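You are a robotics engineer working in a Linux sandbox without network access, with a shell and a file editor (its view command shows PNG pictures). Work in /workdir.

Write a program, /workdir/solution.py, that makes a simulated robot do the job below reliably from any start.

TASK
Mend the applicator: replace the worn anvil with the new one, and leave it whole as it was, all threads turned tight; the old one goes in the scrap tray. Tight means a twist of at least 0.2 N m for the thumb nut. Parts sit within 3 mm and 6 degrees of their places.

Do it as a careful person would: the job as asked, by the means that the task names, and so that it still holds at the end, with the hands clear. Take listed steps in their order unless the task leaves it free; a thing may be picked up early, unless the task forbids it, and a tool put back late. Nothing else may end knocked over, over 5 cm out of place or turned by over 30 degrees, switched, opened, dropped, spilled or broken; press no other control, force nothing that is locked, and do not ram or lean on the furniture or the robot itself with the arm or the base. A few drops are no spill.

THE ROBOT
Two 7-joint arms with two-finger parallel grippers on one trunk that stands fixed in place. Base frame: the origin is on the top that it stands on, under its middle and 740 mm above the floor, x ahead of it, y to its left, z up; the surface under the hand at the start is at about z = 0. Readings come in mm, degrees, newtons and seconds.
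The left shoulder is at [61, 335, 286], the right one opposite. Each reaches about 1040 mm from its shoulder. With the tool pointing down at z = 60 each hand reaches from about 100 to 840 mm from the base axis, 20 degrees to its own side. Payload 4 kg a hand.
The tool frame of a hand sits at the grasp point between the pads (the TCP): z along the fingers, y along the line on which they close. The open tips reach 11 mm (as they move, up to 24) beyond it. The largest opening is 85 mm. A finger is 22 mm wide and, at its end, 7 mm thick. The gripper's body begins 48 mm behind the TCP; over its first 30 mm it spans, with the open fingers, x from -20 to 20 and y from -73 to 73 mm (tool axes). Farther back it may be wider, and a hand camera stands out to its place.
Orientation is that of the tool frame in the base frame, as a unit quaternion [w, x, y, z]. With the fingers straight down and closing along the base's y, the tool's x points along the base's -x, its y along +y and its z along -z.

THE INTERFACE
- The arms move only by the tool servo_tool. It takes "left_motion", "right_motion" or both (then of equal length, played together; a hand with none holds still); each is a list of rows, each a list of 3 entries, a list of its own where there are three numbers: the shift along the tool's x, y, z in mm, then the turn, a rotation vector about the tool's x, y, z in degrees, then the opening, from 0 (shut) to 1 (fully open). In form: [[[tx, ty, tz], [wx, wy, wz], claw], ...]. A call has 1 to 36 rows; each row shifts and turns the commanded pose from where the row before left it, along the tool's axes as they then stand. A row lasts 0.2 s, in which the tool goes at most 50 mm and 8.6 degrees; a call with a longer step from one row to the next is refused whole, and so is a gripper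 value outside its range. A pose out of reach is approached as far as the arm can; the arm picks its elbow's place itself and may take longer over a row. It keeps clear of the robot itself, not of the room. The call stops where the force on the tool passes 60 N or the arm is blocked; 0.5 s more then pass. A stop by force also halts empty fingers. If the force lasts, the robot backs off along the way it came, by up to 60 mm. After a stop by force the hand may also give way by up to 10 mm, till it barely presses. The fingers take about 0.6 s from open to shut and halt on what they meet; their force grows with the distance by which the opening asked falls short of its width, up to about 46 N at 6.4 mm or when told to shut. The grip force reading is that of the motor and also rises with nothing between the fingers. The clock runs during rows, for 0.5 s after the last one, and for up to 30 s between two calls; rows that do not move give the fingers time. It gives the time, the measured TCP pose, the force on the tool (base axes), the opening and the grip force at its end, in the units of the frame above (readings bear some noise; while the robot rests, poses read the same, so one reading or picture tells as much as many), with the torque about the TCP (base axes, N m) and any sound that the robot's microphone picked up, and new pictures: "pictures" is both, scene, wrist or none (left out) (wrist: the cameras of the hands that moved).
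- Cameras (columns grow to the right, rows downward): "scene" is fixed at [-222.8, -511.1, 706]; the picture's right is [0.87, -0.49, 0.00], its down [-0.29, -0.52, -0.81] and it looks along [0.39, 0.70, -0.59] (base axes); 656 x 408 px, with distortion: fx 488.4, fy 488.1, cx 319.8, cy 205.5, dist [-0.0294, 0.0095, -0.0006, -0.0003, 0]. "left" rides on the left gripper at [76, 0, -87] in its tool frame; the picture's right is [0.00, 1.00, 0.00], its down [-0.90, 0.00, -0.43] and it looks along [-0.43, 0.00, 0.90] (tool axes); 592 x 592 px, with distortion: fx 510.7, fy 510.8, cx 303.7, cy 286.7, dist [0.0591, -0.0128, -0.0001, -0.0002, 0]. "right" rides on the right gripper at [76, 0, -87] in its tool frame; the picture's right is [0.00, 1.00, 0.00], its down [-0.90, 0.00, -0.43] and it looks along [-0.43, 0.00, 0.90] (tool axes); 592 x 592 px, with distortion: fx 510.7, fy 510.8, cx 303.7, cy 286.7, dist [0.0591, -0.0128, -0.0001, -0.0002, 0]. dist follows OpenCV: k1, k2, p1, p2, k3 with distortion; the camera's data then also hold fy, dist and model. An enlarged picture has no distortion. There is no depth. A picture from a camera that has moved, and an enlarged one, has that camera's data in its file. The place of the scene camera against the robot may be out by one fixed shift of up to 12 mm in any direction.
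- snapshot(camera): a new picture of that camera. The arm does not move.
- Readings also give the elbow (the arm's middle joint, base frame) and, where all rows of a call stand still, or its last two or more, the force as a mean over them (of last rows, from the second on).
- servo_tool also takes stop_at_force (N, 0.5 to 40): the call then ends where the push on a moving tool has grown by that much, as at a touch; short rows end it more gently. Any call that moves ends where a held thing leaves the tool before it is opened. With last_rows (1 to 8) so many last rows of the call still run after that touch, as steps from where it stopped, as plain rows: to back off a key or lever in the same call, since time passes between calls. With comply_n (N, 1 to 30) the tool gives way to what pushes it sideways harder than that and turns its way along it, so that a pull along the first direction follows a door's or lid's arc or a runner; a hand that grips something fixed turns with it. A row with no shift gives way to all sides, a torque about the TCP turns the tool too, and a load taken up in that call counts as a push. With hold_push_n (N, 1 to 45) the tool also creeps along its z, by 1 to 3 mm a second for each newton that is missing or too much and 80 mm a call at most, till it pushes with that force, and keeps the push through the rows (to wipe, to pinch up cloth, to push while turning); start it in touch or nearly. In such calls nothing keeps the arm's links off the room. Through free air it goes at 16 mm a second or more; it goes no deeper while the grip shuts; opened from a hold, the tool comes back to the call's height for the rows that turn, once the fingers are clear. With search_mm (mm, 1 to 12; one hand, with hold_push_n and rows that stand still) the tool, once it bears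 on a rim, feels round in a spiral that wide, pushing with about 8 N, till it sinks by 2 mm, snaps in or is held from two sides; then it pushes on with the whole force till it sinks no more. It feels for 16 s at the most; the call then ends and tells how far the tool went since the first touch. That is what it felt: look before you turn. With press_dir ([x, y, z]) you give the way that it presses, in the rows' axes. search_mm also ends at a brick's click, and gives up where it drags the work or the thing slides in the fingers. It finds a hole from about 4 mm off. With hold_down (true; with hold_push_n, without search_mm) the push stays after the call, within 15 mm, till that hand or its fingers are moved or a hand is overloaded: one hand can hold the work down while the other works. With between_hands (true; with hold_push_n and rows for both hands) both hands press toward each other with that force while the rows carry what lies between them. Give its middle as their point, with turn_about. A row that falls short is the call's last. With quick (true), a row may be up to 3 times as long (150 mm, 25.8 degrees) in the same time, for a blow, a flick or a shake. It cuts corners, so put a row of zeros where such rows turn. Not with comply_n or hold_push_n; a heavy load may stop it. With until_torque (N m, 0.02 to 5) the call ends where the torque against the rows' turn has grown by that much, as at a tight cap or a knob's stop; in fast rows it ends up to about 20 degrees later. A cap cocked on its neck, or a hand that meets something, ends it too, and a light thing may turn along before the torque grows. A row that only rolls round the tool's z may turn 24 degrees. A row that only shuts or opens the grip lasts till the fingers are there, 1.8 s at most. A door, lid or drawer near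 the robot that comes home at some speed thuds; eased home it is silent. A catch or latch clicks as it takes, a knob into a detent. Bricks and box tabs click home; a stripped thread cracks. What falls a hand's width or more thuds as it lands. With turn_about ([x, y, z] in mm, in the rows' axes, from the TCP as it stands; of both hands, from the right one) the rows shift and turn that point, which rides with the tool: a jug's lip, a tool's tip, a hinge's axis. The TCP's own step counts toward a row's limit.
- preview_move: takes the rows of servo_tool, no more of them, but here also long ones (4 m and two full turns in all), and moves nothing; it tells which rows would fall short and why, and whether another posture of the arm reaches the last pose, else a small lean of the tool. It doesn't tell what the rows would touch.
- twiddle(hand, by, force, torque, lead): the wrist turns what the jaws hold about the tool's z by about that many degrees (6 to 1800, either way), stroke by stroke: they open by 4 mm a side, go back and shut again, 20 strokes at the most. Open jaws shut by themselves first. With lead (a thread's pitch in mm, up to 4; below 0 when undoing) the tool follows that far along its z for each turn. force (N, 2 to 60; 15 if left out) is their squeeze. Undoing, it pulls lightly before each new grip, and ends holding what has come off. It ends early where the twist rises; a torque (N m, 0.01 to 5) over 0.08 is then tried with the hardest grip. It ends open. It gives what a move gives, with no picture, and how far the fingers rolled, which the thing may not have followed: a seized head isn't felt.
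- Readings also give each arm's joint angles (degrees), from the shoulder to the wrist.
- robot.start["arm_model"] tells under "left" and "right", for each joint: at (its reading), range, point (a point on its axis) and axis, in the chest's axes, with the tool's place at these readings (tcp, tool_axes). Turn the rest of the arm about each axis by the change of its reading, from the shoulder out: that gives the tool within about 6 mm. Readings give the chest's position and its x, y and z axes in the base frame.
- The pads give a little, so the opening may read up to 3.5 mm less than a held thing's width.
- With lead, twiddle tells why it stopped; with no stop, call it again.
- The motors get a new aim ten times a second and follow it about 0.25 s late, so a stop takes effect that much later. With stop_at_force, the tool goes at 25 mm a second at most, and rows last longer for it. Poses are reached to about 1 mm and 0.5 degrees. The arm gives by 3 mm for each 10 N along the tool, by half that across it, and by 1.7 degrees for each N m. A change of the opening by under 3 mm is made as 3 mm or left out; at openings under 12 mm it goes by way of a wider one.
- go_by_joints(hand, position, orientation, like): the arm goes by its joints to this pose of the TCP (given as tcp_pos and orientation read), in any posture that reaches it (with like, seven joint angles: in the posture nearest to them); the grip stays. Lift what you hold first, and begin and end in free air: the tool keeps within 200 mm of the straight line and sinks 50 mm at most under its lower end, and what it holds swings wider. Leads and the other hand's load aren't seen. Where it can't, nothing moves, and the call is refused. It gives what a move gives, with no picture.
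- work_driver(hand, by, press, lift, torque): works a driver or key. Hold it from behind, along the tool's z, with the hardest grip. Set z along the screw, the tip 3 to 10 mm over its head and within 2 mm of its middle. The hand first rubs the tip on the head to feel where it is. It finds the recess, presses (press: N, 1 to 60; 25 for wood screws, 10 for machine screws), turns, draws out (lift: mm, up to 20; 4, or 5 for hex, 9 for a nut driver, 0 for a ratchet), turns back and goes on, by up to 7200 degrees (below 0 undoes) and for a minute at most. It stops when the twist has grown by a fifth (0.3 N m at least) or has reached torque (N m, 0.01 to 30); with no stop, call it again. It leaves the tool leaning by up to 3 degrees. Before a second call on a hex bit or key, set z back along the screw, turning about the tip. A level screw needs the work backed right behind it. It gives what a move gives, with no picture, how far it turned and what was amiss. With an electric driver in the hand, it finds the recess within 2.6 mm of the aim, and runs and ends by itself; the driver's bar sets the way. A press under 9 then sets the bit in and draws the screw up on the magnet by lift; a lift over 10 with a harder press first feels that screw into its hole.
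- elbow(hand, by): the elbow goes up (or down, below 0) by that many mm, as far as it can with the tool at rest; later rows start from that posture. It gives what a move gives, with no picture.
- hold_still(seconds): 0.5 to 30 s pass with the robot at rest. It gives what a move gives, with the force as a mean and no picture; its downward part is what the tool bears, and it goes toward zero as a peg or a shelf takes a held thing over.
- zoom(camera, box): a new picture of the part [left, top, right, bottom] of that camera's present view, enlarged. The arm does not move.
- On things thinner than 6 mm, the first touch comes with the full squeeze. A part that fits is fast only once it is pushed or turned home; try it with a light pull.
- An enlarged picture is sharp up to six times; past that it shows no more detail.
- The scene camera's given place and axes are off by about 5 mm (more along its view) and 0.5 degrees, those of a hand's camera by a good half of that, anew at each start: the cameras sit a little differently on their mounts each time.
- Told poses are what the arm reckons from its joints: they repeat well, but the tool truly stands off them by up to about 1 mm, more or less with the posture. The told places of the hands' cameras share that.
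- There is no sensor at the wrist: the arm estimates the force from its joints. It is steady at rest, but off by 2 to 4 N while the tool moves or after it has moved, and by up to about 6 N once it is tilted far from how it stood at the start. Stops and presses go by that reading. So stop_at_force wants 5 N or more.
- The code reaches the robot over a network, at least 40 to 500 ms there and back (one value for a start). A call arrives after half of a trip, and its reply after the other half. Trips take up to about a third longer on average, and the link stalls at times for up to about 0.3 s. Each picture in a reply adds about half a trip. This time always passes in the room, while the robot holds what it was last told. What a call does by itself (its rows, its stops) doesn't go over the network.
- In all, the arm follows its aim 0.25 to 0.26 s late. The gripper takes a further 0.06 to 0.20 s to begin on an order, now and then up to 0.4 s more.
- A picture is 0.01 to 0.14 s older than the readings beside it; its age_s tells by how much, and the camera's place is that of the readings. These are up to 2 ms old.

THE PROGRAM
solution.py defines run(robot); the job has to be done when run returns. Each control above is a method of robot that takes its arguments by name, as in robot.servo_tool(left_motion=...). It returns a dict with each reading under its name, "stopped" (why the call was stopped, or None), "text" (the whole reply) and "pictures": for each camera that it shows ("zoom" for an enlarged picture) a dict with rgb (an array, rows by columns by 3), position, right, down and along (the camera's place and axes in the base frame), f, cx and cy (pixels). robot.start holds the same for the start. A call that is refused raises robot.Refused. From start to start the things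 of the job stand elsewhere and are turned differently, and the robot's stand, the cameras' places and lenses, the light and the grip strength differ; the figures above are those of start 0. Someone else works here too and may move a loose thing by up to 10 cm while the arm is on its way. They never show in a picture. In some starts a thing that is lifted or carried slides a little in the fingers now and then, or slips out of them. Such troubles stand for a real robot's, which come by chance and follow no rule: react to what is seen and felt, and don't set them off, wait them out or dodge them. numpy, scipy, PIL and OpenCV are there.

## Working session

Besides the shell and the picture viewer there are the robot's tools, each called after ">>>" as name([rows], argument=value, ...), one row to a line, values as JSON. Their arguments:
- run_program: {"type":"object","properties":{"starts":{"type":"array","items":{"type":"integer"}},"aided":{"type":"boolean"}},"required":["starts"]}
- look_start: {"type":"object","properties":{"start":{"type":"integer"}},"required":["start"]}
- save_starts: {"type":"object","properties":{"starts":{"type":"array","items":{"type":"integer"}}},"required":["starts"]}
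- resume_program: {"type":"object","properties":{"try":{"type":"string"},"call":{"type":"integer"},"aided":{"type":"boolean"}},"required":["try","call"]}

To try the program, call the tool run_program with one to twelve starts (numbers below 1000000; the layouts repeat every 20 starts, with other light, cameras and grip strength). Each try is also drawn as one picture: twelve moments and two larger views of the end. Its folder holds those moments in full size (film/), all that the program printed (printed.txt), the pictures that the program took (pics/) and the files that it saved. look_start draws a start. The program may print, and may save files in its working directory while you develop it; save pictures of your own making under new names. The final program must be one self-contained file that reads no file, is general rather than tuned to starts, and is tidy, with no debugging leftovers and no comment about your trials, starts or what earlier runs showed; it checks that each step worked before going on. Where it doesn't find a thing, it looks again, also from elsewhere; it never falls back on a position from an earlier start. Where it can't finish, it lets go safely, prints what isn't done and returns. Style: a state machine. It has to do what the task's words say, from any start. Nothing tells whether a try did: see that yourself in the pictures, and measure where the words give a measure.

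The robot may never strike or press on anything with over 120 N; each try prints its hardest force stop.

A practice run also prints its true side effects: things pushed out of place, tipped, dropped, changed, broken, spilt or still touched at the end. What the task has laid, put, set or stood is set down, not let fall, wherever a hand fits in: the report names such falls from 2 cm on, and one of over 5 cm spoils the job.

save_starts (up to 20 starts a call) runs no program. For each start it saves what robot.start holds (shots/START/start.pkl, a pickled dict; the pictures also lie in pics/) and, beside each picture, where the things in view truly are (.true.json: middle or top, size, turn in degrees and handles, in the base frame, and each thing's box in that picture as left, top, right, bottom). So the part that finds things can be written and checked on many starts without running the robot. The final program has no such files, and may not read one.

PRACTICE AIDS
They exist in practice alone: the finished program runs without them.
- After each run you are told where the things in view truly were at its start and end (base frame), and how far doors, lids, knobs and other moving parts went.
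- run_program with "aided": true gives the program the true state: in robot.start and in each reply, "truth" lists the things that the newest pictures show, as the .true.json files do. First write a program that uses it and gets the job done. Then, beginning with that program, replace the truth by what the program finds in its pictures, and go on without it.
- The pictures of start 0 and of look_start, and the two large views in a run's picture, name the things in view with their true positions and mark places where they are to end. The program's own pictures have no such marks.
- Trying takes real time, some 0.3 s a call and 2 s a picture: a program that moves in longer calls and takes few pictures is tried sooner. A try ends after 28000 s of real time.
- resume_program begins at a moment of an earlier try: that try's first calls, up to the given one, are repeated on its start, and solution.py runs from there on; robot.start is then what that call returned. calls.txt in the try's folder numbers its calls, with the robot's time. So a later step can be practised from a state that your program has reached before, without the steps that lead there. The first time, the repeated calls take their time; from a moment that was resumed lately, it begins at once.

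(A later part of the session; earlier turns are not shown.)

```bash
cd /workdir && cat src/50_arm.py src/60_planning.py
```

```text
# ---------------------------------------------------------------- the arm

SHOULDER = np.array([60.0, -330.0, 286.0])
DOWN = np.diag([-1.0, 1.0, -1.0])
WIDEST = 85.0


class Setback(Exception):
    """A step did not work out; the message says what was seen or felt."""


def downward(place, yaw):
    """The tool pointing down; at yaw 0 its camera is on the -x side."""
    return Pose(place, rotation("z", yaw) @ DOWN)


def wrist_of(pose):
    """The wrist's place, seen from the shoulder."""
    return pose.points([0, 0, -310]) - SHOULDER


def lean_of(pose):
    return angle_between(-UP, pose.R[:, 2])


def relaxed_yaw(pose):
    """The yaw at which the wrist is not wound either way."""
    return heading(wrist_of(pose)) - 180


def coordinates(pose):
    """Place, tilt and yaw of the tool, the yaw counted the way that the wrist can wind."""
    tilt = unit(np.cross(-UP, pose.R[:, 2])) * lean_of(pose)
    level = Rotation.from_rotvec(-tilt, degrees=True).as_matrix() @ pose.R @ DOWN
    relaxed = relaxed_yaw(pose)
    return np.r_[pose.p, tilt[:2], relaxed + wrapped(heading(level[:, 0]) - relaxed)]


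def glide(poses, step=45.0, turn=8.0):
    """Poses at even steps from the first of these through all the others."""
    steps = [poses[0]]
    for a, b in itertools.pairwise(map(coordinates, poses)):
        count = 1 + int(max(np.linalg.norm((b - a)[:3]) / step, np.linalg.norm((b - a)[3:]) / turn))
        for c in np.linspace(a, b, count + 1)[1:]:
            tilt = Rotation.from_rotvec([c[3], c[4], 0], degrees=True).as_matrix()
            steps.append(Pose(c[:3], tilt @ downward(c[:3], c[5]).R))
    return steps


def rows_through(poses, opening):
    return [[a.inverse().points(b.p).tolist(), a.turn_to(b).tolist(), opening / WIDEST]
            for a, b in itertools.pairwise(poses)]


def pose_in(reading, hand="right"):
    w, x, y, z = reading[hand + "_orientation"]
    return Pose(reading[hand + "_tcp_pos"], Rotation.from_quat([x, y, z, w]).as_matrix())


class Arm:
    """The right arm with its gripper and camera. `aim` is the pose that it was last sent to."""

    def __init__(self, robot):
        self.robot, self.reading = robot, robot.start
        self.aim, self.opening = pose_in(robot.start), WIDEST
        self.camera, self.lens = Camera(), robot.start["pictures"]["right"]
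        self.mounts = [self.aim.inverse() @ View(self.lens, self.camera).told]

    @property
    def mount(self):
        turns = Rotation.from_matrix([m.R for m in self.mounts])
        return Pose(np.mean([m.p for m in self.mounts], 0), turns.mean().as_matrix())

    @property
    def width(self):
        return self.reading["right_gripper_width"]

    @property
    def twist(self):
        """The torque on the tool about the vertical."""
        return self.reading["right_wrist_torque"][2]

    def reaches(self, poses):
        """Whether the arm can go through these poses from where it stands."""
        rows = rows_through(glide([self.aim, *poses], 400, 45), self.opening)
        try:
            return "every row is in reach" in self.robot.preview_move(right_motion=rows)["text"]
        except self.robot.Refused:
            return False

    def send(self, rows, **stops):
        """Plays rows; gives the reason if they were stopped."""
        for first in range(0, len(rows), 36):
            self.reading = self.robot.servo_tool(right_motion=rows[first:first + 36], **stops)
            if self.reading["stopped"]:
                self.aim = pose_in(self.reading)
                return self.reading["stopped"]
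            for shift, turn, _ in rows[first:first + 36]:
                self.aim = self.aim @ motion(np.r_[shift, turn])
        distance, angle = self.aim.gap_to(pose_in(self.reading))
        if distance > 6 or angle > 4:
            self.aim = pose_in(self.reading)
            return f"the tool fell short by {distance:.0f} mm and {angle:.0f} degrees"
        return None

    def move(self, *poses, step=45.0):
        """Goes through the poses, in what should be free air."""
        stopped = self.send(rows_through(glide([self.aim, *poses, poses[-1]], step), self.opening))
        if stopped:
            raise Setback(stopped)

    def feel(self, pose, force, slack=1.0):
        """Goes slowly toward the pose till it bears on something; gives the mm that are left.

        The force reading may stop it in free air, so a stop counts only within `slack` of the
        pose, or where a second try gets no farther.
        """
        left = np.linalg.norm(pose.p - self.aim.p)
        for _ in range(6):
            rows = rows_through(glide([self.aim, pose], 5), self.opening)
            stopped = self.send(rows, stop_at_force=force)
            if stopped and "force" not in stopped:
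                raise Setback(stopped)
            before, left = left, np.linalg.norm(pose.p - self.aim.p)
            if left < slack or left > before - 0.7:
                break
        return left

    def wind(self, pose, opening, step=13.0, **stops):
        """Sets the jaws, then rolls the upright tool to the pose, which is near its axis.

        Gives the degrees that it turned, and whether the twist stopped it.
        """
        self.opening, before = opening, coordinates(self.aim)[5]
        turn = float(coordinates(pose)[5] - before)
        count = int(abs(turn) / step) + 1
        rows = rows_through([self.aim, self.aim, pose.rolled(turn)], opening)
        stopped = self.send(rows + [[[0, 0, 0], [0, 0, -turn / count], opening / WIDEST]] * count, **stops)
        by_twist = bool(stopped and stops and ("torque" in stopped or "twist" in stopped))
        if stopped and not by_twist and "left the tool" not in stopped:
            raise Setback(stopped)
        return abs(coordinates(self.aim)[5] - before), by_twist

    def lift_elbow(self):
        """Brings the elbow back up if it has drifted to the side, where it might meet the room."""
        across = unit(np.cross(UP, wrist_of(self.aim)))
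        if abs((self.reading["right_elbow"] - SHOULDER) @ across) > 110:
            self.reading = self.robot.elbow(hand="right", by=300)

    def grip(self, opening):
        self.opening = opening
        self.send(rows_through([self.aim, self.aim], opening))

    def look(self, point=None, half=None):
        """A picture of all that the camera sees, or of so many mm round a point."""
        size = self.lens["rgb"].shape[0] - 1
        middle, reach = np.full(2, size / 2), size / 2
        if point is not None:
            local = (self.aim @ self.mount @ self.camera.error).inverse().points(point)
            reach = np.clip(self.lens["f"] * half / local[2], size / 11, reach)
            middle = self.lens["f"] * local[:2] / local[2] + (self.lens["cx"], self.lens["cy"])
        middle = np.clip(middle, reach, size - reach)
        part = [int(v) for v in (*(middle - reach), *(middle + reach))]
        view = View(self.robot.zoom(camera="right", box=part)["pictures"]["zoom"], self.camera)
        self.mounts.append(pose_in(self.reading).inverse() @ view.told)
        self.aim = view.told @ self.mount.inverse()
        view.near_bodies = [Body(fingers_shape(round(self.width)), self.aim)]
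        return view

    def look_at_fingers(self):
        self.grip(26)
        view = self.look(self.aim.p, 33)
        self.grip(WIDEST)
        return view

    def stow_other_arm(self):
        """Swings the left arm out to its own side, clear of the work."""
        start = pose_in(self.robot.start, "left")
        rise = rows_through(glide([start, start.raised(120)]), WIDEST)
        stopped = self.robot.servo_tool(left_motion=rise)["stopped"]
        x, y, z, w = Rotation.from_matrix(downward((0, 0, 0), 30).R).as_quat().tolist()
        stopped = stopped or self.robot.go_by_joints(
            hand="left", position=[60, 850, 395], orientation=[w, x, y, z],
            like=[-90, 30, 0, 50, 0, 100, -120])["stopped"]
        if stopped:
            raise Setback(f"the left arm did not get out of the way: {stopped}")
# ---------------------------------------------------------------- parts, grasps and room

PITCH = 1.25
THREAD = 7.9  # how far a nut rises before it comes off
STEEPEST = 62  # the most that the tool may lean
HOVER = Pose((0, 0, -45))
YARD = np.array([370.0, -170.0])  # where the arm has most room to put things down


@dataclasses.dataclass
class Kind:
    """How one sort of part is handled. Grasps are poses of the tool in the part's frame."""

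    shape: Shape
    width: float  # where the pads hold it
    opening: float  # of the jaws on their way in
    period: int  # degrees after which it looks the same
    mouth: float  # height in the frame at which it comes free of its seat
    rests: list  # how it can lie on the bench: first as it is parked, last the farthest from that
    grasps: list  # those that have room at its seat
    pinches: list  # those for picking it up wherever it has fallen


def rests_of(shape, *tilts):
    turns = [rotation(axis, degrees) for axis, degrees in tilts]
    return [Pose(-np.min(shape.corners @ turn[2]) * UP, turn) for turn in turns]


def grasps_at(points, distances, yaws, leans=(0,)):
    """Grasps that aim at a point of the part, with the tool's origin some distance short of it."""
    return [Pose(point, rotation("z", yaw) @ rotation("y", lean)) @ downward(distance * UP, 0)
            for distance, point, yaw, lean in itertools.product(distances, points, yaws, leans)]


def anvil_kind(shape):
    grasps = [grasp for lean in (0, 15, 22, 30) for yaw, sign in ((0, -1), (180, 1))
              for grasp in grasps_at([(0, 0, 29)], [16], [yaw], [sign * lean])]
    return Kind(shape, 13.8, 30, 180, 40, rests_of(shape, ("y", 0), ("y", 92.5), ("x", 101.5)), grasps,
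                grasps_at([(0, 0, 26)], (18, 22, 26), (0, 90), range(-105, 106, 15)))


def plate_kind(shape):
    return Kind(shape, 32, 39, 180, 71.2, [Pose()], grasps_at([(0, -41, 4)], [21.7], [-90]),
                grasps_at([(0, y, 4) for y in (0, -20, 20, -41, 41)], (21.7, 25), [-90], range(-30, 31, 15)))


NUT_KIND = Kind(NUT, 25.6, 33, 15, 71.2, rests_of(NUT, ("y", 0), ("y", 90), ("y", 180)),
                grasps_at([(0, 0, 15)], [18], (-150, -180, -120, -210)),
                grasps_at([(0, 0, 15)], (18, 21), (0, 180), range(-180, 180, 15)))
RAM_KIND = Kind(RAM, 17.8, 38, 360, 98.2, rests_of(RAM, ("y", -31), ("x", 85), ("x", -85), ("y", 84)),
                grasps_at([(-12, 0, 85)], [13], (-90, -270)),
                grasps_at([(-12, 0, 85)], [19], range(0, 360, 15), range(-90, 91, 15)))
KINDS = {"worn anvil": anvil_kind(WORN_ANVIL), "new anvil": anvil_kind(NEW_ANVIL),
         "keeper": plate_kind(KEEPER), "guide": plate_kind(GUIDE),
         "far nut": NUT_KIND, "near nut": NUT_KIND, "ram": RAM_KIND}


class Part(Body):
    """A part of the applicator. `where` is "seat", "bench", "hand" or "tray"; a part on its seat
    is `home` once it is known to be fully down, and tight if it is a nut."""

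    def __init__(self, name, pose, where):
        self.name, self.kind, self.where, self.home = name, KINDS[name], where, where == "seat"
        self.seat, self.grasp = SEATS["anvil" if "anvil" in name else name], None
        super().__init__(self.kind.shape, pose)

    def alike(self, pose):
        """The poses that look the same as this one."""
        return [pose.rolled(turn) for turn in range(0, 360, self.kind.period)]

    def stands(self):
        """Whether it rests on the bench as a parked part does."""
        rest = self.kind.rests[0]
        return angle_between(self.pose.R[2], rest.R[2]) < 5 and abs(self.pose.p[2] - rest.p[2]) < 3

    def orientations(self):
        """Orientations that it may have after a fall: those of its rests, and others all round."""
        tilts = [rest.R for rest in self.kind.rests]
        for pitch in np.arange(20, 180 if len(tilts) > 1 else 91, 23):
            count = int(np.ceil(self.kind.period / 25 * np.sin(np.radians(pitch))))
            tilts += [rotation("y", pitch) @ rotation("z", self.kind.period * k / count) for k in range(count)]
        return [rotation("z", spin) @ tilt for tilt in tilts
                for spin in range(0, self.kind.period if tilt[2, 2] ** 2 > 0.99 else 360, 15)]


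def winding_of(tool):
    return abs(coordinates(tool)[5] - relaxed_yaw(tool))


def in_easy_reach(tool, winding=158, spare=0.0):
    """Whether the arm is not folded, stretched or swung out, nor its wrist bent or wound too far."""
    wrist = wrist_of(tool)
    return (np.hypot(*wrist[:2]) > 268 + 2 * max(spare, 0) and np.linalg.norm(wrist) < 715 - 8 * spare
            and heading(wrist) > 2 + spare and lean_of(tool) < STEEPEST and winding_of(tool) < winding)


class Room:
    """The free space among some bodies, above the bench."""

    def __init__(self, bodies):
        self.solids = [solid.moved(body.pose) for body in bodies for solid in body.shape.solids]
        self.berths = np.array([body.shape.berth for body in bodies for _ in body.shape.solids])
        self.bounds = np.array([(s.corners.min(0), s.corners.max(0)) for s in self.solids])

    def clears(self, poses, points, spare=0.0):
        """Whether points that ride with the tool keep their distance at each of its poses."""
        berths = np.maximum(self.berths + spare, 1)
        for pose in poses:
            placed = pose.points(points)
            gaps = np.maximum(self.bounds[:, 0] - placed.max(0), placed.min(0) - self.bounds[:, 1])
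            if placed[:, 2].min() < 0 or any(self.solids[k].distance(placed).min() < berths[k]
                                             for k in np.flatnonzero(gaps.max(1) < berths)):
                return False
        return True

    def admits(self, tool, opening, spare=0.0, winding=158):
        """Whether the open hand can come down to this pose, the last part along its fingers."""
        path = [tool @ Pose(HOVER.p * share) for share in (0, 0.33, 0.67, 1)]
        return in_easy_reach(tool, winding, spare) and self.clears(
            path + [path[-1].raised(rise) for rise in (25, 50)], hand_points(opening), spare)

    def footprints(self):
        """The cells of the map that have something on them or over them."""
        taken = np.zeros(GRID_SIZE, np.uint8)
        for solid in self.solids:
            cv2.fillConvexPoly(taken, cv2.convexHull(np.int32(cells_of(solid.corners)[::-1]).T.copy()), 1)
        return taken > 0


def parking_places(part, rest, free, shunned):
    """Poses on the free cells of the map, the best first: near the yard, with room round them,
    and apart from the shunned bodies, to which the hand has yet to go."""
    slack = cv2.distanceTransform(np.uint8(free), cv2.DIST_L2, 5) * CELL
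    spots = np.argwhere(slack[::5, ::5] > 15) * 5 * CELL + GRID_CORNER
    places = []
    for yaw in range(-180, 180, 15):
        turned = Pose(R=rotation("z", yaw)) @ rest
        turned = turned.shifted(-turned.points(part.shape.middle) * [1, 1, 0])
        outline = turned.points(part.shape.outline)
        points = spots[:, None] + outline[::3, :2]
        room = slack[cells_of(points)].min(1)
        cost = np.linalg.norm(spots - YARD, axis=1) + 0.4 * abs(yaw) + 8 * np.maximum(0, 35 - room)
        for body in shunned:
            gap = np.linalg.norm(points - body.middle[:2], axis=2).min(1) - body.shape.radius
            cost += 10 * np.maximum(0, 20 + outline[:, 2].max() / 2 - gap)
        places += [(cost[k], turned, spots[k]) for k in np.flatnonzero(room >= 10)]
    return (turned.shifted([*spot, 0]) for _, turned, spot in sorted(places, key=lambda place: place[0]))


def tray_places(tray):
    """Poses of an anvil on the tray's floor, those nearest to its middle first."""
    spots = sorted(itertools.product((0, -10, 10, -20, 20), (0, -12, 12, -24, 24, -35, 35)),
                   key=np.linalg.norm)
    return [tray.pose @ Pose((*spot, 6), rotation("z", yaw)) for spot in spots for yaw in range(0, 360, 15)]
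```

```bash
cd /workdir && cat src/70_cell.py
```

```text
# ---------------------------------------------------------------- what the robot knows of the bench

LOOKOUTS = [downward(place, yaw) for place, yaw in (
    ((230, 230, 340), 0), ((210, 50, 340), -90), ((380, -100, 340), -90), ((200, 170, 340), -175),
    ((130, 90, 340), -215), ((120, 20, 340), -20), ((190, 230, 340), -110), ((250, -20, 340), -150))]
HUBS = [(170, 60), (250, 20), (200, 160)]

# How far a thing may be off what is known of it: in mm along, and degrees about, three axes.
ON_BENCH = (3, 3, 0.4, 0.05, 0.05, 5)
IN_NEST = (1, 1, 0.5, 0.05, 0.05, 0.5)
IN_SEAT = (0.7, 0.7, 0.4, 0.2, 0.2, 1)
OVER_SEAT = (1, 1, 5, 3, 3, 2)
IN_HAND = (0.8, 0.3, 0.5, 0.2, 0.5, 0.8)
SLID = (4, 0.3, 4, 0.3, 6, 1.5)
FALLEN = (2, 2, 3, 7, 7, 7)


class Cell:
    """The things on the bench, and the ways of looking at them and moving among them."""

    def __init__(self, arm):
        self.arm, self.parts, self.held, self.hold = arm, {}, None, None
        self.fixtures, self.ground, self.frame, self.nest, self.tray = [TRUNK], None, None, None, None

    def bodies(self, *without):
        """Everything known that is not in the hand."""
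        return [body for body in (*self.fixtures, *self.parts.values())
                if body is not self.held and body not in without]

    def seated(self):
        return [part for part in self.parts.values() if part.where == "seat"]

    def off_seat(self, part):
        """The part's pose, seen from its seat."""
        return (self.frame.pose @ part.seat).inverse() @ part.pose

    def holds(self):
        return self.held is not None and abs(self.arm.width - self.held.kind.width) < 3

    # Seeing

    def look(self, point=None, half=None):
        view = self.arm.look(point, half)
        if self.held:
            self.held.pose = self.arm.aim @ self.hold
            view.near_bodies.append(Body(self.held.shape, self.held.pose))
        return view

    def look_at(self, body, margin=12):
        if body is self.held:
            body.pose = self.arm.aim @ self.hold
        return self.look(body.middle, body.shape.radius + margin)

    def sees(self, view, body, *spreads, axes=Pose()):
        """Fits the body to the picture; says whether it is there. If not, its pose is kept.
        A wider spread, given second, counts only where it fits clearly better."""
        others, needed, found = self.bodies(body), 0.25, None
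        for spread in spreads:
            trial = Body(body.shape, body.pose)
            support = fit([view], trial, others, spread, axes)
            if support > needed and (body is self.held or agreement([view], trial, others) > 0.3):
                needed, found = support + 0.05, trial.pose
            else:
                needed = max(needed, 0.35)
        body.pose = found or body.pose
        return found is not None

    def sees_frame(self, view):
        """Fits the frame to the picture, and with it all that sits in it."""
        seated, inward = self.seated(), self.frame.pose.inverse()
        whole = Body(Shape(*FRAME.solids, *(solid.moved(inward @ part.pose)
                                            for part in seated for solid in part.shape.solids)), self.nest.pose)
        if fit([view], whole, self.bodies(self.frame, *seated), IN_NEST) < 0.2:
            return False
        for body in (self.frame, *seated):
            body.pose = whole.pose @ inward @ body.pose
        return True

    def sees_held(self, view):
        """Fits the held part to the picture, and notes how it lies in the hand."""
        view.near_bodies.pop()
        found = self.holds() and self.sees(view, self.held, IN_HAND, SLID, axes=self.arm.aim)
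        self.hold = self.arm.aim.inverse() @ self.held.pose
        view.near_bodies.append(Body(self.held.shape, self.held.pose))
        return found

    def sees_in_place(self, part):
        """Takes a close picture; says whether the part is about where it is thought to be."""
        if part.where != "seat":
            return self.sees(self.look_at(part), part, ON_BENCH)
        view = self.look_at(part, 45)
        return self.sees_frame(view) and self.sees(view, part, IN_SEAT, OVER_SEAT)

    # Moving

    def route(self, goal, then=(), load=None):
        """Poses that lead up, across and down to the goal, clear of everything; or None.

        The arm must be able to go on through `then`. `load` is points that ride with the tool.
        """
        room, points = Room(self.bodies()), hand_points(round(self.arm.opening))
        if self.held:
            load = self.hold.points(self.held.shape.outline)
        points = points if load is None else np.vstack([points, load])
        refusals = 0
        for spare, level, hub in itertools.product((10, 0), (80, 120, 165, 220, 290), (None, *HUBS)):
            across = [pose.raised(max(0, level - pose.points(points)[:, 2].min())) for pose in (self.arm.aim, goal)]
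            if hub:
                across[1:1] = [Pose((*hub, pose.p[2]), pose.R) for pose in across]
            if room.clears(glide(across, 15, 6), points, spare):
                if self.arm.reaches([*across, goal, *then]):
                    return [*across, across[-1], goal]
                refusals += 1
                if refusals == 5:
                    break
        return None

    def go_to(self, goal):
        """Goes there if there is a clear way; says whether there was."""
        route = self.route(goal)
        if route:
            self.arm.move(*route)
            self.arm.lift_elbow()
        return bool(route)

    def travel(self, goal):
        if not self.go_to(goal):
            raise Setback("no clear way leads to the next pose")

    # Planning

    def room_for(self, part, at_seat):
        """The room for handling a part. At its seat its grasps are known to clear the applicator,
        and the new anvil is not handled till the frame is bare."""
        ignored = self.seated() if at_seat or part.name == "new anvil" else []
        return Room(self.bodies(part, *ignored, self.frame if at_seat else None))

    def places(self, part, destination, rest, room):
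        """Poses of a part at a destination, the best first."""
        if destination == "seat":
            return [self.frame.pose @ part.seat]
        if destination == "tray":
            return tray_places(self.tray)
        anvil, free = self.parts["new anvil"], self.ground.bare & ~Room(self.bodies(part)).footprints()
        places = parking_places(part, rest, free, {self.tray, anvil} - {part})
        onward, righter = part.kind.grasps[:2], part.kind.rests[:part.kind.rests.index(rest)]
        if righter:
            onward = [grasp for grasp in part.kind.pinches if lean_of(rest @ grasp) < 50
                      and any(lean_of(other @ grasp) < 50 for other in righter)]
        waiting = anvil is not part and anvil.where == "bench" and anvil.grasp
        return (place for place in itertools.islice(places, 1500)
                if any(room.admits(place @ grasp, part.kind.opening, 4, 125) for grasp in onward)
                and (not waiting or Room([Body(part.shape, place)]).admits(anvil.pose @ anvil.grasp, WIDEST / 2)))

    def place_for(self, part, grasp, destination, rest, spare=0.0):
        """A pose of the part, so resting, to which this grasp can bring it; or None."""
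        if destination == "bench" and lean_of(rest @ grasp) > STEEPEST:
            return None
        room, opening = self.room_for(part, destination == "seat"), part.kind.opening
        load = grasp.inverse().points(part.shape.outline)
        fitting = (place @ grasp for place in self.places(part, destination, rest, room)
                   if room.admits(place @ grasp, opening, spare, 125)
                   and room.clears([place.raised(z) @ grasp for z in (25, 50, 75)], hand_points(opening)))
        refused = []
        for tool in fitting:
            if all(distance > 60 or angle > 25 for distance, angle in map(tool.gap_to, refused)):
                if self.route(tool.raised(40), [tool, tool @ HOVER], load):
                    return tool @ grasp.inverse()
                refused.append(tool)
                if len(refused) == 8:
                    break
        return None

    def plan(self, part, destination):
        """Sets the part's grasp for a move, and gives its destination: the one asked for, or the
        bench if no grasp suits both ends and it has to be righted or taken from a better place."""
        kind, at_seat = part.kind, part.where == "seat"
        room, poses = self.room_for(part, at_seat), [part.pose] if at_seat else part.alike(part.pose)
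        moves = [(destination, kind.rests[0], kind.grasps)]
        moves += [("bench", rest, kind.grasps if at_seat else kind.pinches) for rest in kind.rests]
        for spare, (goal, rest, grasps) in itertools.product((0, -4.5), moves):
            holds = [(pose, grasp) for grasp in grasps for pose in poses
                     if max(lean_of(pose @ grasp), lean_of(rest @ grasp)) < STEEPEST]
            holds.sort(key=lambda hold: round(max(lean_of(hold[0] @ hold[1]), lean_of(rest @ hold[1])) / 5
                                              + max(0, winding_of(hold[0] @ hold[1]) - 120) / 25))
            fitting = (hold for hold in holds if room.admits(hold[0] @ hold[1], kind.opening, spare))
            for pose, grasp in itertools.islice(fitting, 12):
                if (self.route(pose @ grasp @ HOVER, [pose @ grasp])
                        and self.place_for(part, grasp, goal, rest, 0 if goal == "seat" else 4 + spare)):
                    part.pose, part.grasp = pose, grasp
                    return goal
        raise Setback(f"no grasp of the {part.name} has room")

    # Searching

    def lookouts(self):
        """Goes from one high viewpoint to the next, and yields a picture from each."""
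        for pose in sorted(LOOKOUTS[:4], key=lambda pose: self.arm.aim.gap_to(pose)[1]) + LOOKOUTS[4:]:
            if self.go_to(pose):
                yield self.look()

    def views_round(self, target, half=None):
        """Yields pictures of so many mm round a point, from up to three sides."""
        relaxed, room = relaxed_yaw(downward(target, 0)), Room(self.bodies())
        sides = ((-85, -105, -60), (0, -25, 25), (100, 75, 125))
        for windings in sides[::-1] if coordinates(self.arm.aim)[5] > relaxed else sides:
            for distance, winding in itertools.product((290, 400), windings):
                camera = downward((0, 0, 0), relaxed + winding) @ self.arm.mount
                pose = downward(target - camera.points((0, 0, distance)), relaxed + winding)
                if room.clears([pose], hand_points(WIDEST)) and self.go_to(pose):
                    yield self.look(target, half) if half else self.look()
                    break

    def examine(self, body, near, turns, guesses=()):
        """Looks for a body near a point, in any of these orientations or at a guessed pose."""
        views, known = list(self.views_round(near, 2.5 * body.shape.radius + 15)), self.bodies(body)
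        trials = []
        for pose in likely_poses(views, body.shape, turns, near, known, self.ground) if views else []:
            if len(trials) < 10 and all(pose.gap_to(other)[1] > 25 for other in trials):
                trials.append(pose)
        needed, found = 0.3, None
        for trial in (Body(body.shape, pose) for pose in [*guesses, *trials]):
            support = fit(views, trial, known, FALLEN)
            if support > needed and agreement(views, trial, known) > 0.3:
                needed, found = support, trial.pose
        body.pose = found or body.pose
        return found is not None

    def find(self, body, rests, period, turns, near=None):
        """Searches the bench for a body, first round a point if one is given; says whether it is found."""
        first = [] if near is None else itertools.islice(self.views_round(near), 1)
        tried = []
        for view in itertools.chain(first, self.lookouts()):
            for odds, pose, _ in candidates([view], body.shape, rests, period, self.bodies(body), self.ground):
                point = pose.points(body.shape.middle)
                if odds > 0.25 and all(np.linalg.norm(point - other) > 1.5 * body.shape.radius for other in tried):
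                    tried.append(point)
                    if self.examine(body, point, turns):
                        return True
        return False

    def find_tray(self, near=None):
        if not self.find(self.tray, [Pose()], 180, [rotation("z", yaw) for yaw in range(0, 180, 10)], near):
            raise Setback("the scrap tray is not to be seen")

    def find_part(self, part, near=None):
        """Finds a part that has fallen or been moved, and notes where it now is."""
        kind, seat, turns = part.kind, self.frame.pose @ part.seat, part.orientations()
        by_seat = near is not None and np.linalg.norm((near - seat.p)[:2]) < 40
        guesses = [seat.raised(rise) for rise in (0, 7)]
        if not (by_seat and self.examine(part, seat.points(part.shape.middle), turns, guesses)
                or self.find(part, kind.rests, kind.period, turns, near)):
            raise Setback(f"the {part.name} is not to be found")
        part.pose = min(part.alike(part.pose), key=lambda pose: seat.gap_to(pose)[1])
        off, in_tray = self.off_seat(part), self.tray.pose.inverse().points(part.middle)
        if np.hypot(*off.p[:2]) < 4 and part.pose.p[2] < kind.mouth - 1 and seat.gap_to(part.pose)[1] < 15:
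            part.where = "seat"
        elif part.name == "worn anvil" and np.all(np.abs(in_tray) < (45, 60, 35)):
            part.where = "tray"
        else:
            part.where = "bench"

    def survey(self):
        """Finds the leaflet, the applicator and the bare bench, and calibrates the camera."""
        views = []
        for view in self.lookouts():
            views.append(view)
            if len(views) < 4:
                continue
            self.arm.camera.balance(views)
            self.ground, leaflet = Ground(views), find_leaflet(views)
            self.fixtures = [TRUNK, leaflet] if leaflet else [TRUNK]
            found = candidates(views, APPLICATOR, [Pose()], 360, self.fixtures, self.ground)
            if leaflet and found and found[0][0] > 1:
                break
        else:
            raise Setback("the applicator or its leaflet is not to be seen")
        _, pose, view = found[0]
        applicator = Body(APPLICATOR, pose)
        fit([view], applicator, self.fixtures, (4, 4, 2, 0.05, 0.05, 4))
        finger_views = [self.arm.look_at_fingers()]
        views = list(self.views_round(applicator.pose.points((0, 0, 55)), 110))
        finger_views.append(self.arm.look_at_fingers())
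        if len(views) < 2 or calibrate(views, applicator, finger_views) < 0.35 or abs(applicator.pose.p[2]) > 3:
            raise Setback("the camera could not be calibrated on the applicator")
        self.frame, self.nest = Body(FRAME, applicator.pose), Body(NEST, applicator.pose)
        self.fixtures += [self.frame, self.nest]
        for name in KINDS.keys() - {"new anvil"}:
            self.parts[name] = part = Part(name, Pose(), "seat")
            part.pose = self.frame.pose @ part.seat
```

```bash
cd /workdir && cat src/80_job.py
```

```text
# ---------------------------------------------------------------- the job

COVERS = ["keeper", "guide", "far nut", "near nut", "ram"]
LIGHT_GRIP = NUT_KIND.width - 3.5
TIGHT = 0.3  # N m: the twist that a nut must have withstood
MOST_MOVES, MOST_SETBACKS = 60, 20


class Job:
    """The state machine. Each state is a method that gives the next state, or None at the end."""

    def __init__(self, robot):
        self.robot, self.arm = robot, Arm(robot)
        self.cell = Cell(self.arm)
        self.part = self.destination = self.goal = None
        self.moves = self.setbacks = 0

    def run(self):
        state = self.prepare
        while state:
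            try:
                state = state()
            except (Setback, self.robot.Refused) as trouble:
                print(f"{state.__name__}: {trouble}")
                self.setbacks += 1
                if state == self.give_up:
                    state = self.report
                else:
                    state = self.recover if self.setbacks <= MOST_SETBACKS else self.give_up

    # Getting ready

    def prepare(self):
        self.arm.stow_other_arm()
        self.arm.move(self.arm.aim.raised(max(0, 360 - self.arm.aim.p[2])))
        return self.survey

    def survey(self):
        cell = self.cell = Cell(self.arm)
        cell.survey()
        cell.tray, anvil = Body(TRAY, Pose()), Part("new anvil", Pose(), "bench")
        cell.find_tray()
        cell.fixtures.append(cell.tray)
        cell.find_part(anvil)
        cell.parts[anvil.name], self.arm.opening = anvil, anvil.kind.opening
        cell.plan(anvil, "seat")
        return self.choose

    def choose(self):
        """Picks the next part to move: what has fallen, then off from the top down, then on from
        the bottom up."""
        parts = self.cell.parts
        moves = [(name, "bench") for name, part in parts.items() if part.where == "bench" and not part.stands()]
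        if parts["worn anvil"].where != "tray":
            moves += [(name, "bench") for name in COVERS[::-1] if parts[name].where == "seat"]
            moves.append(("worn anvil", "tray"))
        else:
            moves += [(name, "seat") for name in ["new anvil", *COVERS] if not parts[name].home]
        if not moves:
            return self.finish
        self.part, self.destination = parts[moves[0][0]], moves[0][1]
        self.moves += 1
        return self.plan if self.moves <= MOST_MOVES else self.give_up

    # Taking a part

    def plan(self):
        self.arm.opening = self.part.kind.opening
        self.destination = self.cell.plan(self.part, self.destination)
        return self.approach

    def approach(self):
        cell, part = self.cell, self.part
        expected = part.pose
        cell.travel(part.pose @ part.grasp @ HOVER)
        if not cell.sees_in_place(part):
            raise Setback(f"the {part.name} is not where it was")
        distance, angle = expected.gap_to(part.pose)
        return self.choose if distance > 5 or angle > 8 else self.take

    def take(self):
        part, arm = self.part, self.arm
        tool, part.home = part.pose @ part.grasp, False
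        arm.move(tool @ HOVER, tool @ Pose((0, 0, -28)))
        if arm.feel(tool, 12) > 1.5:
            raise Setback(f"the fingers met something on their way to the {part.name}")
        if part.where == "seat" and part.kind is NUT_KIND:
            return self.screw_on if self.destination == "seat" else self.unscrew
        return self.lift

    def stroke_ends(self, axis):
        """How far, either way, the hand has room to turn from this pose round a nut."""
        room, ends = self.cell.room_for(self.part, True), []
        for way in (-1, 1):
            poses = {}
            for turn in way * np.arange(12, 130, 12):
                if not room.admits(axis.spun(turn), WIDEST / 2, winding=125):
                    break
                poses[turn] = [axis.spun(turn), axis.spun(turn).raised(130)]
            ends.append(next((turn for turn in reversed(poses) if self.arm.reaches(poses[turn])), 0))
        if ends[1] - ends[0] < 30:
            raise Setback("the hand has no room to turn the nut")
        return ends

    def nut_axis(self, rise):
        """The upright hand's pose round the nut, once that has risen so far off its seat."""
        part = self.part
        tool = part.pose @ part.grasp
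        return downward(tool.p, coordinates(tool)[5]).raised(rise - self.cell.off_seat(part).p[2])

    def unscrew(self):
        arm, part = self.arm, self.part
        rise, grip = self.cell.off_seat(part).p[2], 0
        back, forth = self.stroke_ends(self.nut_axis(rise))
        while rise < THREAD + 4 * PITCH:
            axis = self.nut_axis(min(rise, THREAD))
            arm.wind(axis.spun(back), NUT_KIND.opening)
            rise += PITCH * arm.wind(axis.spun(forth), grip)[0] / 360
            grip = LIGHT_GRIP
            if rise > THREAD and arm.feel(arm.aim.raised(5), 10) < 1:
                part.pose = arm.aim @ part.grasp.inverse()
                return self.lift
        raise Setback(f"the {part.name} does not come off")

    def lift(self):
        cell, part, arm = self.cell, self.part, self.arm
        arm.grip(0)
        if abs(arm.width - part.kind.width) > 3:
            raise Setback(f"the fingers closed to {arm.width:.0f} mm on the {part.name}")
        free = arm.aim @ HOVER
        if part.where == "seat":
            free = arm.aim.raised(max(0, cell.frame.pose.p[2] + part.kind.mouth + 8 - part.pose.p[2]))
        cell.held, cell.hold, part.where = part, part.grasp.inverse(), "hand"
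        if arm.feel(free, 30) > 2:
            raise Setback(f"the {part.name} is held fast")
        if not cell.sees_held(cell.look_at(part)):
            raise Setback(f"the {part.name} is not to be seen in the hand")
        return self.carry

    # Putting it somewhere

    def carry(self):
        cell, part = self.cell, self.part
        rests = part.kind.rests if self.destination == "bench" else part.kind.rests[:1]
        places = (cell.place_for(part, cell.hold.inverse(), self.destination, rest, spare)
                  for rest in rests for spare in (4, 0))
        self.goal = next(filter(None, places), None)
        if self.goal is None:
            raise Setback(f"the hand cannot bring the {part.name} to the {self.destination}")
        above = {"bench": 25, "tray": 55, "seat": part.kind.mouth + 15 - part.seat.p[2]}[self.destination]
        cell.travel(self.goal.raised(above) @ cell.hold.inverse())
        return self.insert if self.destination == "seat" else self.set_down

    def set_down(self):
        cell, part, arm = self.cell, self.part, self.arm
        if self.destination == "tray":
            expected = cell.tray.pose
            if not cell.sees(cell.look(), cell.tray, ON_BENCH):
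                cell.find_tray(cell.tray.middle)
            if expected.gap_to(cell.tray.pose)[0] > 5:
                return self.carry
        if not cell.sees_held(cell.look_at(part)) and not cell.holds():
            raise Setback(f"the {part.name} has left the hand")
        tool = self.goal @ cell.hold.inverse()
        arm.move(tool.raised(arm.aim.p[2] - tool.p[2]))
        if arm.feel(tool.raised(-4), 8, slack=7) > 9:
            cell.ground.bare &= ~Room([Body(part.shape, self.goal)]).footprints()
            raise Setback(f"the {part.name} met something above the {self.destination}")
        return self.release

    def insert(self):
        cell, part, arm = self.cell, self.part, self.arm
        depth = THREAD - 0.9 if part.kind is NUT_KIND else 0
        above = part.kind.mouth + 4 - part.seat.p[2] - depth
        for nudge in ((0, 0), (0, 0), (0, 0.8), (0, -0.8), (0.8, 0), (-0.8, 0)):
            for _ in range(3):
                view = cell.look_at(part, 45)
                if not cell.sees_held(view) or not cell.sees_frame(view):
                    raise Setback(f"the {part.name} and its seat are not both to be seen")
                self.goal = cell.frame.pose @ part.seat.shifted((*nudge, depth))
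                tool = self.goal @ cell.hold.inverse()
                distance, angle = arm.aim.gap_to(tool.raised(above))
                if distance < 0.5 and angle < 0.4:
                    break
                arm.move(tool.raised(above))
            if arm.feel(tool.raised(-3), 12, slack=5) < 5:
                return self.release
            arm.move(tool.raised(above))
        raise Setback(f"the {part.name} does not go into its seat")

    def screw_on(self):
        """Runs the nut down with a light grip, which slips before it can strain the thread."""
        arm, rise = self.arm, self.cell.off_seat(self.part).p[2]
        back, forth = self.stroke_ends(self.nut_axis(rise))
        while rise > -2.5 * PITCH:
            axis = self.nut_axis(max(rise, 0))
            arm.wind(axis.spun(forth), NUT_KIND.opening)
            turned, resisted = arm.wind(axis.spun(back), LIGHT_GRIP, until_torque=TIGHT)
            rise -= PITCH * turned / 360
            if resisted and rise < PITCH:
                break
        return self.tighten

    def tighten(self):
        """Turns the nut slowly with the hardest grip, and measures the twist as the jaws let go."""
        arm, part, axis = self.arm, self.part, self.nut_axis(0)
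        back, forth = self.stroke_ends(axis)
        for _ in range(8):
            arm.wind(axis.spun(forth), NUT_KIND.opening)
            arm.grip(0)
            resisted = arm.wind(axis.spun(max(back, forth - 100)), 0, step=3, until_torque=1.5 * TIGHT)[1]
            wound = arm.twist
            arm.grip(NUT_KIND.opening)
            if resisted and abs(wound - arm.twist) > TIGHT:
                self.goal, part.home = part.pose.raised(-self.cell.off_seat(part).p[2]), True
                return self.release
        raise Setback(f"the {part.name} does not get tight")

    def release(self):
        cell, part, arm = self.cell, self.part, self.arm
        tight, part.home, part.pose = part.home, False, self.goal
        arm.grip(part.kind.opening)
        cell.held, part.where = None, self.destination
        arm.move(arm.aim @ HOVER, step=20)
        if not cell.sees_in_place(part):
            raise Setback(f"the {part.name} is not where it was put")
        part.home = (part.where == "seat" and (tight or part.kind is not NUT_KIND)
                     and abs(cell.off_seat(part).p[2]) < 1.5)
        return self.choose

    # After a setback

    def recover(self):
        """Gets the hand clear. A part that is still in it is put on the bench, to be taken anew."""
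        cell, part, arm = self.cell, self.part, self.arm
        if part is None:
            return self.survey
        if cell.held:
            arm.grip(0)
            part.pose = arm.aim @ cell.hold
            rise = np.clip(part.kind.mouth + 15 - part.pose.p[2], 0, 70)
            if cell.holds() and arm.feel(arm.aim.raised(rise), 30) < 2:
                self.destination = "bench"
                return self.carry
        cell.held = None
        arm.grip(part.kind.opening if arm.width > 5 else 0)
        if arm.aim.p[2] < 200:
            arm.feel(arm.aim @ HOVER, 15)
        arm.grip(WIDEST)
        return self.search

    def search(self):
        part = self.part
        part.where, part.home = "bench", False
        self.cell.find_part(part, np.minimum(part.middle, (np.inf, np.inf, 30)))
        return self.choose

    # Ending

    def finish(self):
        self.cell.travel(LOOKOUTS[1])
        return self.report

    def give_up(self):
        """Lowers what is in the hand till something bears it, lets go and draws back."""
        cell, arm = self.cell, self.arm
        if cell.holds():
            arm.feel(arm.aim.raised(-arm.aim.p[2]), 8)
            cell.held.where = "bench"
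        cell.held = None
        arm.grip(min(WIDEST, arm.width + 8))
        arm.feel(arm.aim @ HOVER, 15)
        cell.travel(LOOKOUTS[1])
        return self.report

    def report(self):
        parts = self.cell.parts
        undone = [f"the {name} is not fitted" for name in ["new anvil", *COVERS]
                  if name not in parts or not parts[name].home]
        if "worn anvil" not in parts or parts["worn anvil"].where != "tray":
            undone.insert(0, "the worn anvil is not in the scrap tray")
        print("Not done: " + "; ".join(undone) + "." if undone else
              "Done: the new anvil is in, both nuts are tight and the worn anvil is in the scrap tray.")


def run(robot):
    Job(robot).run()
```

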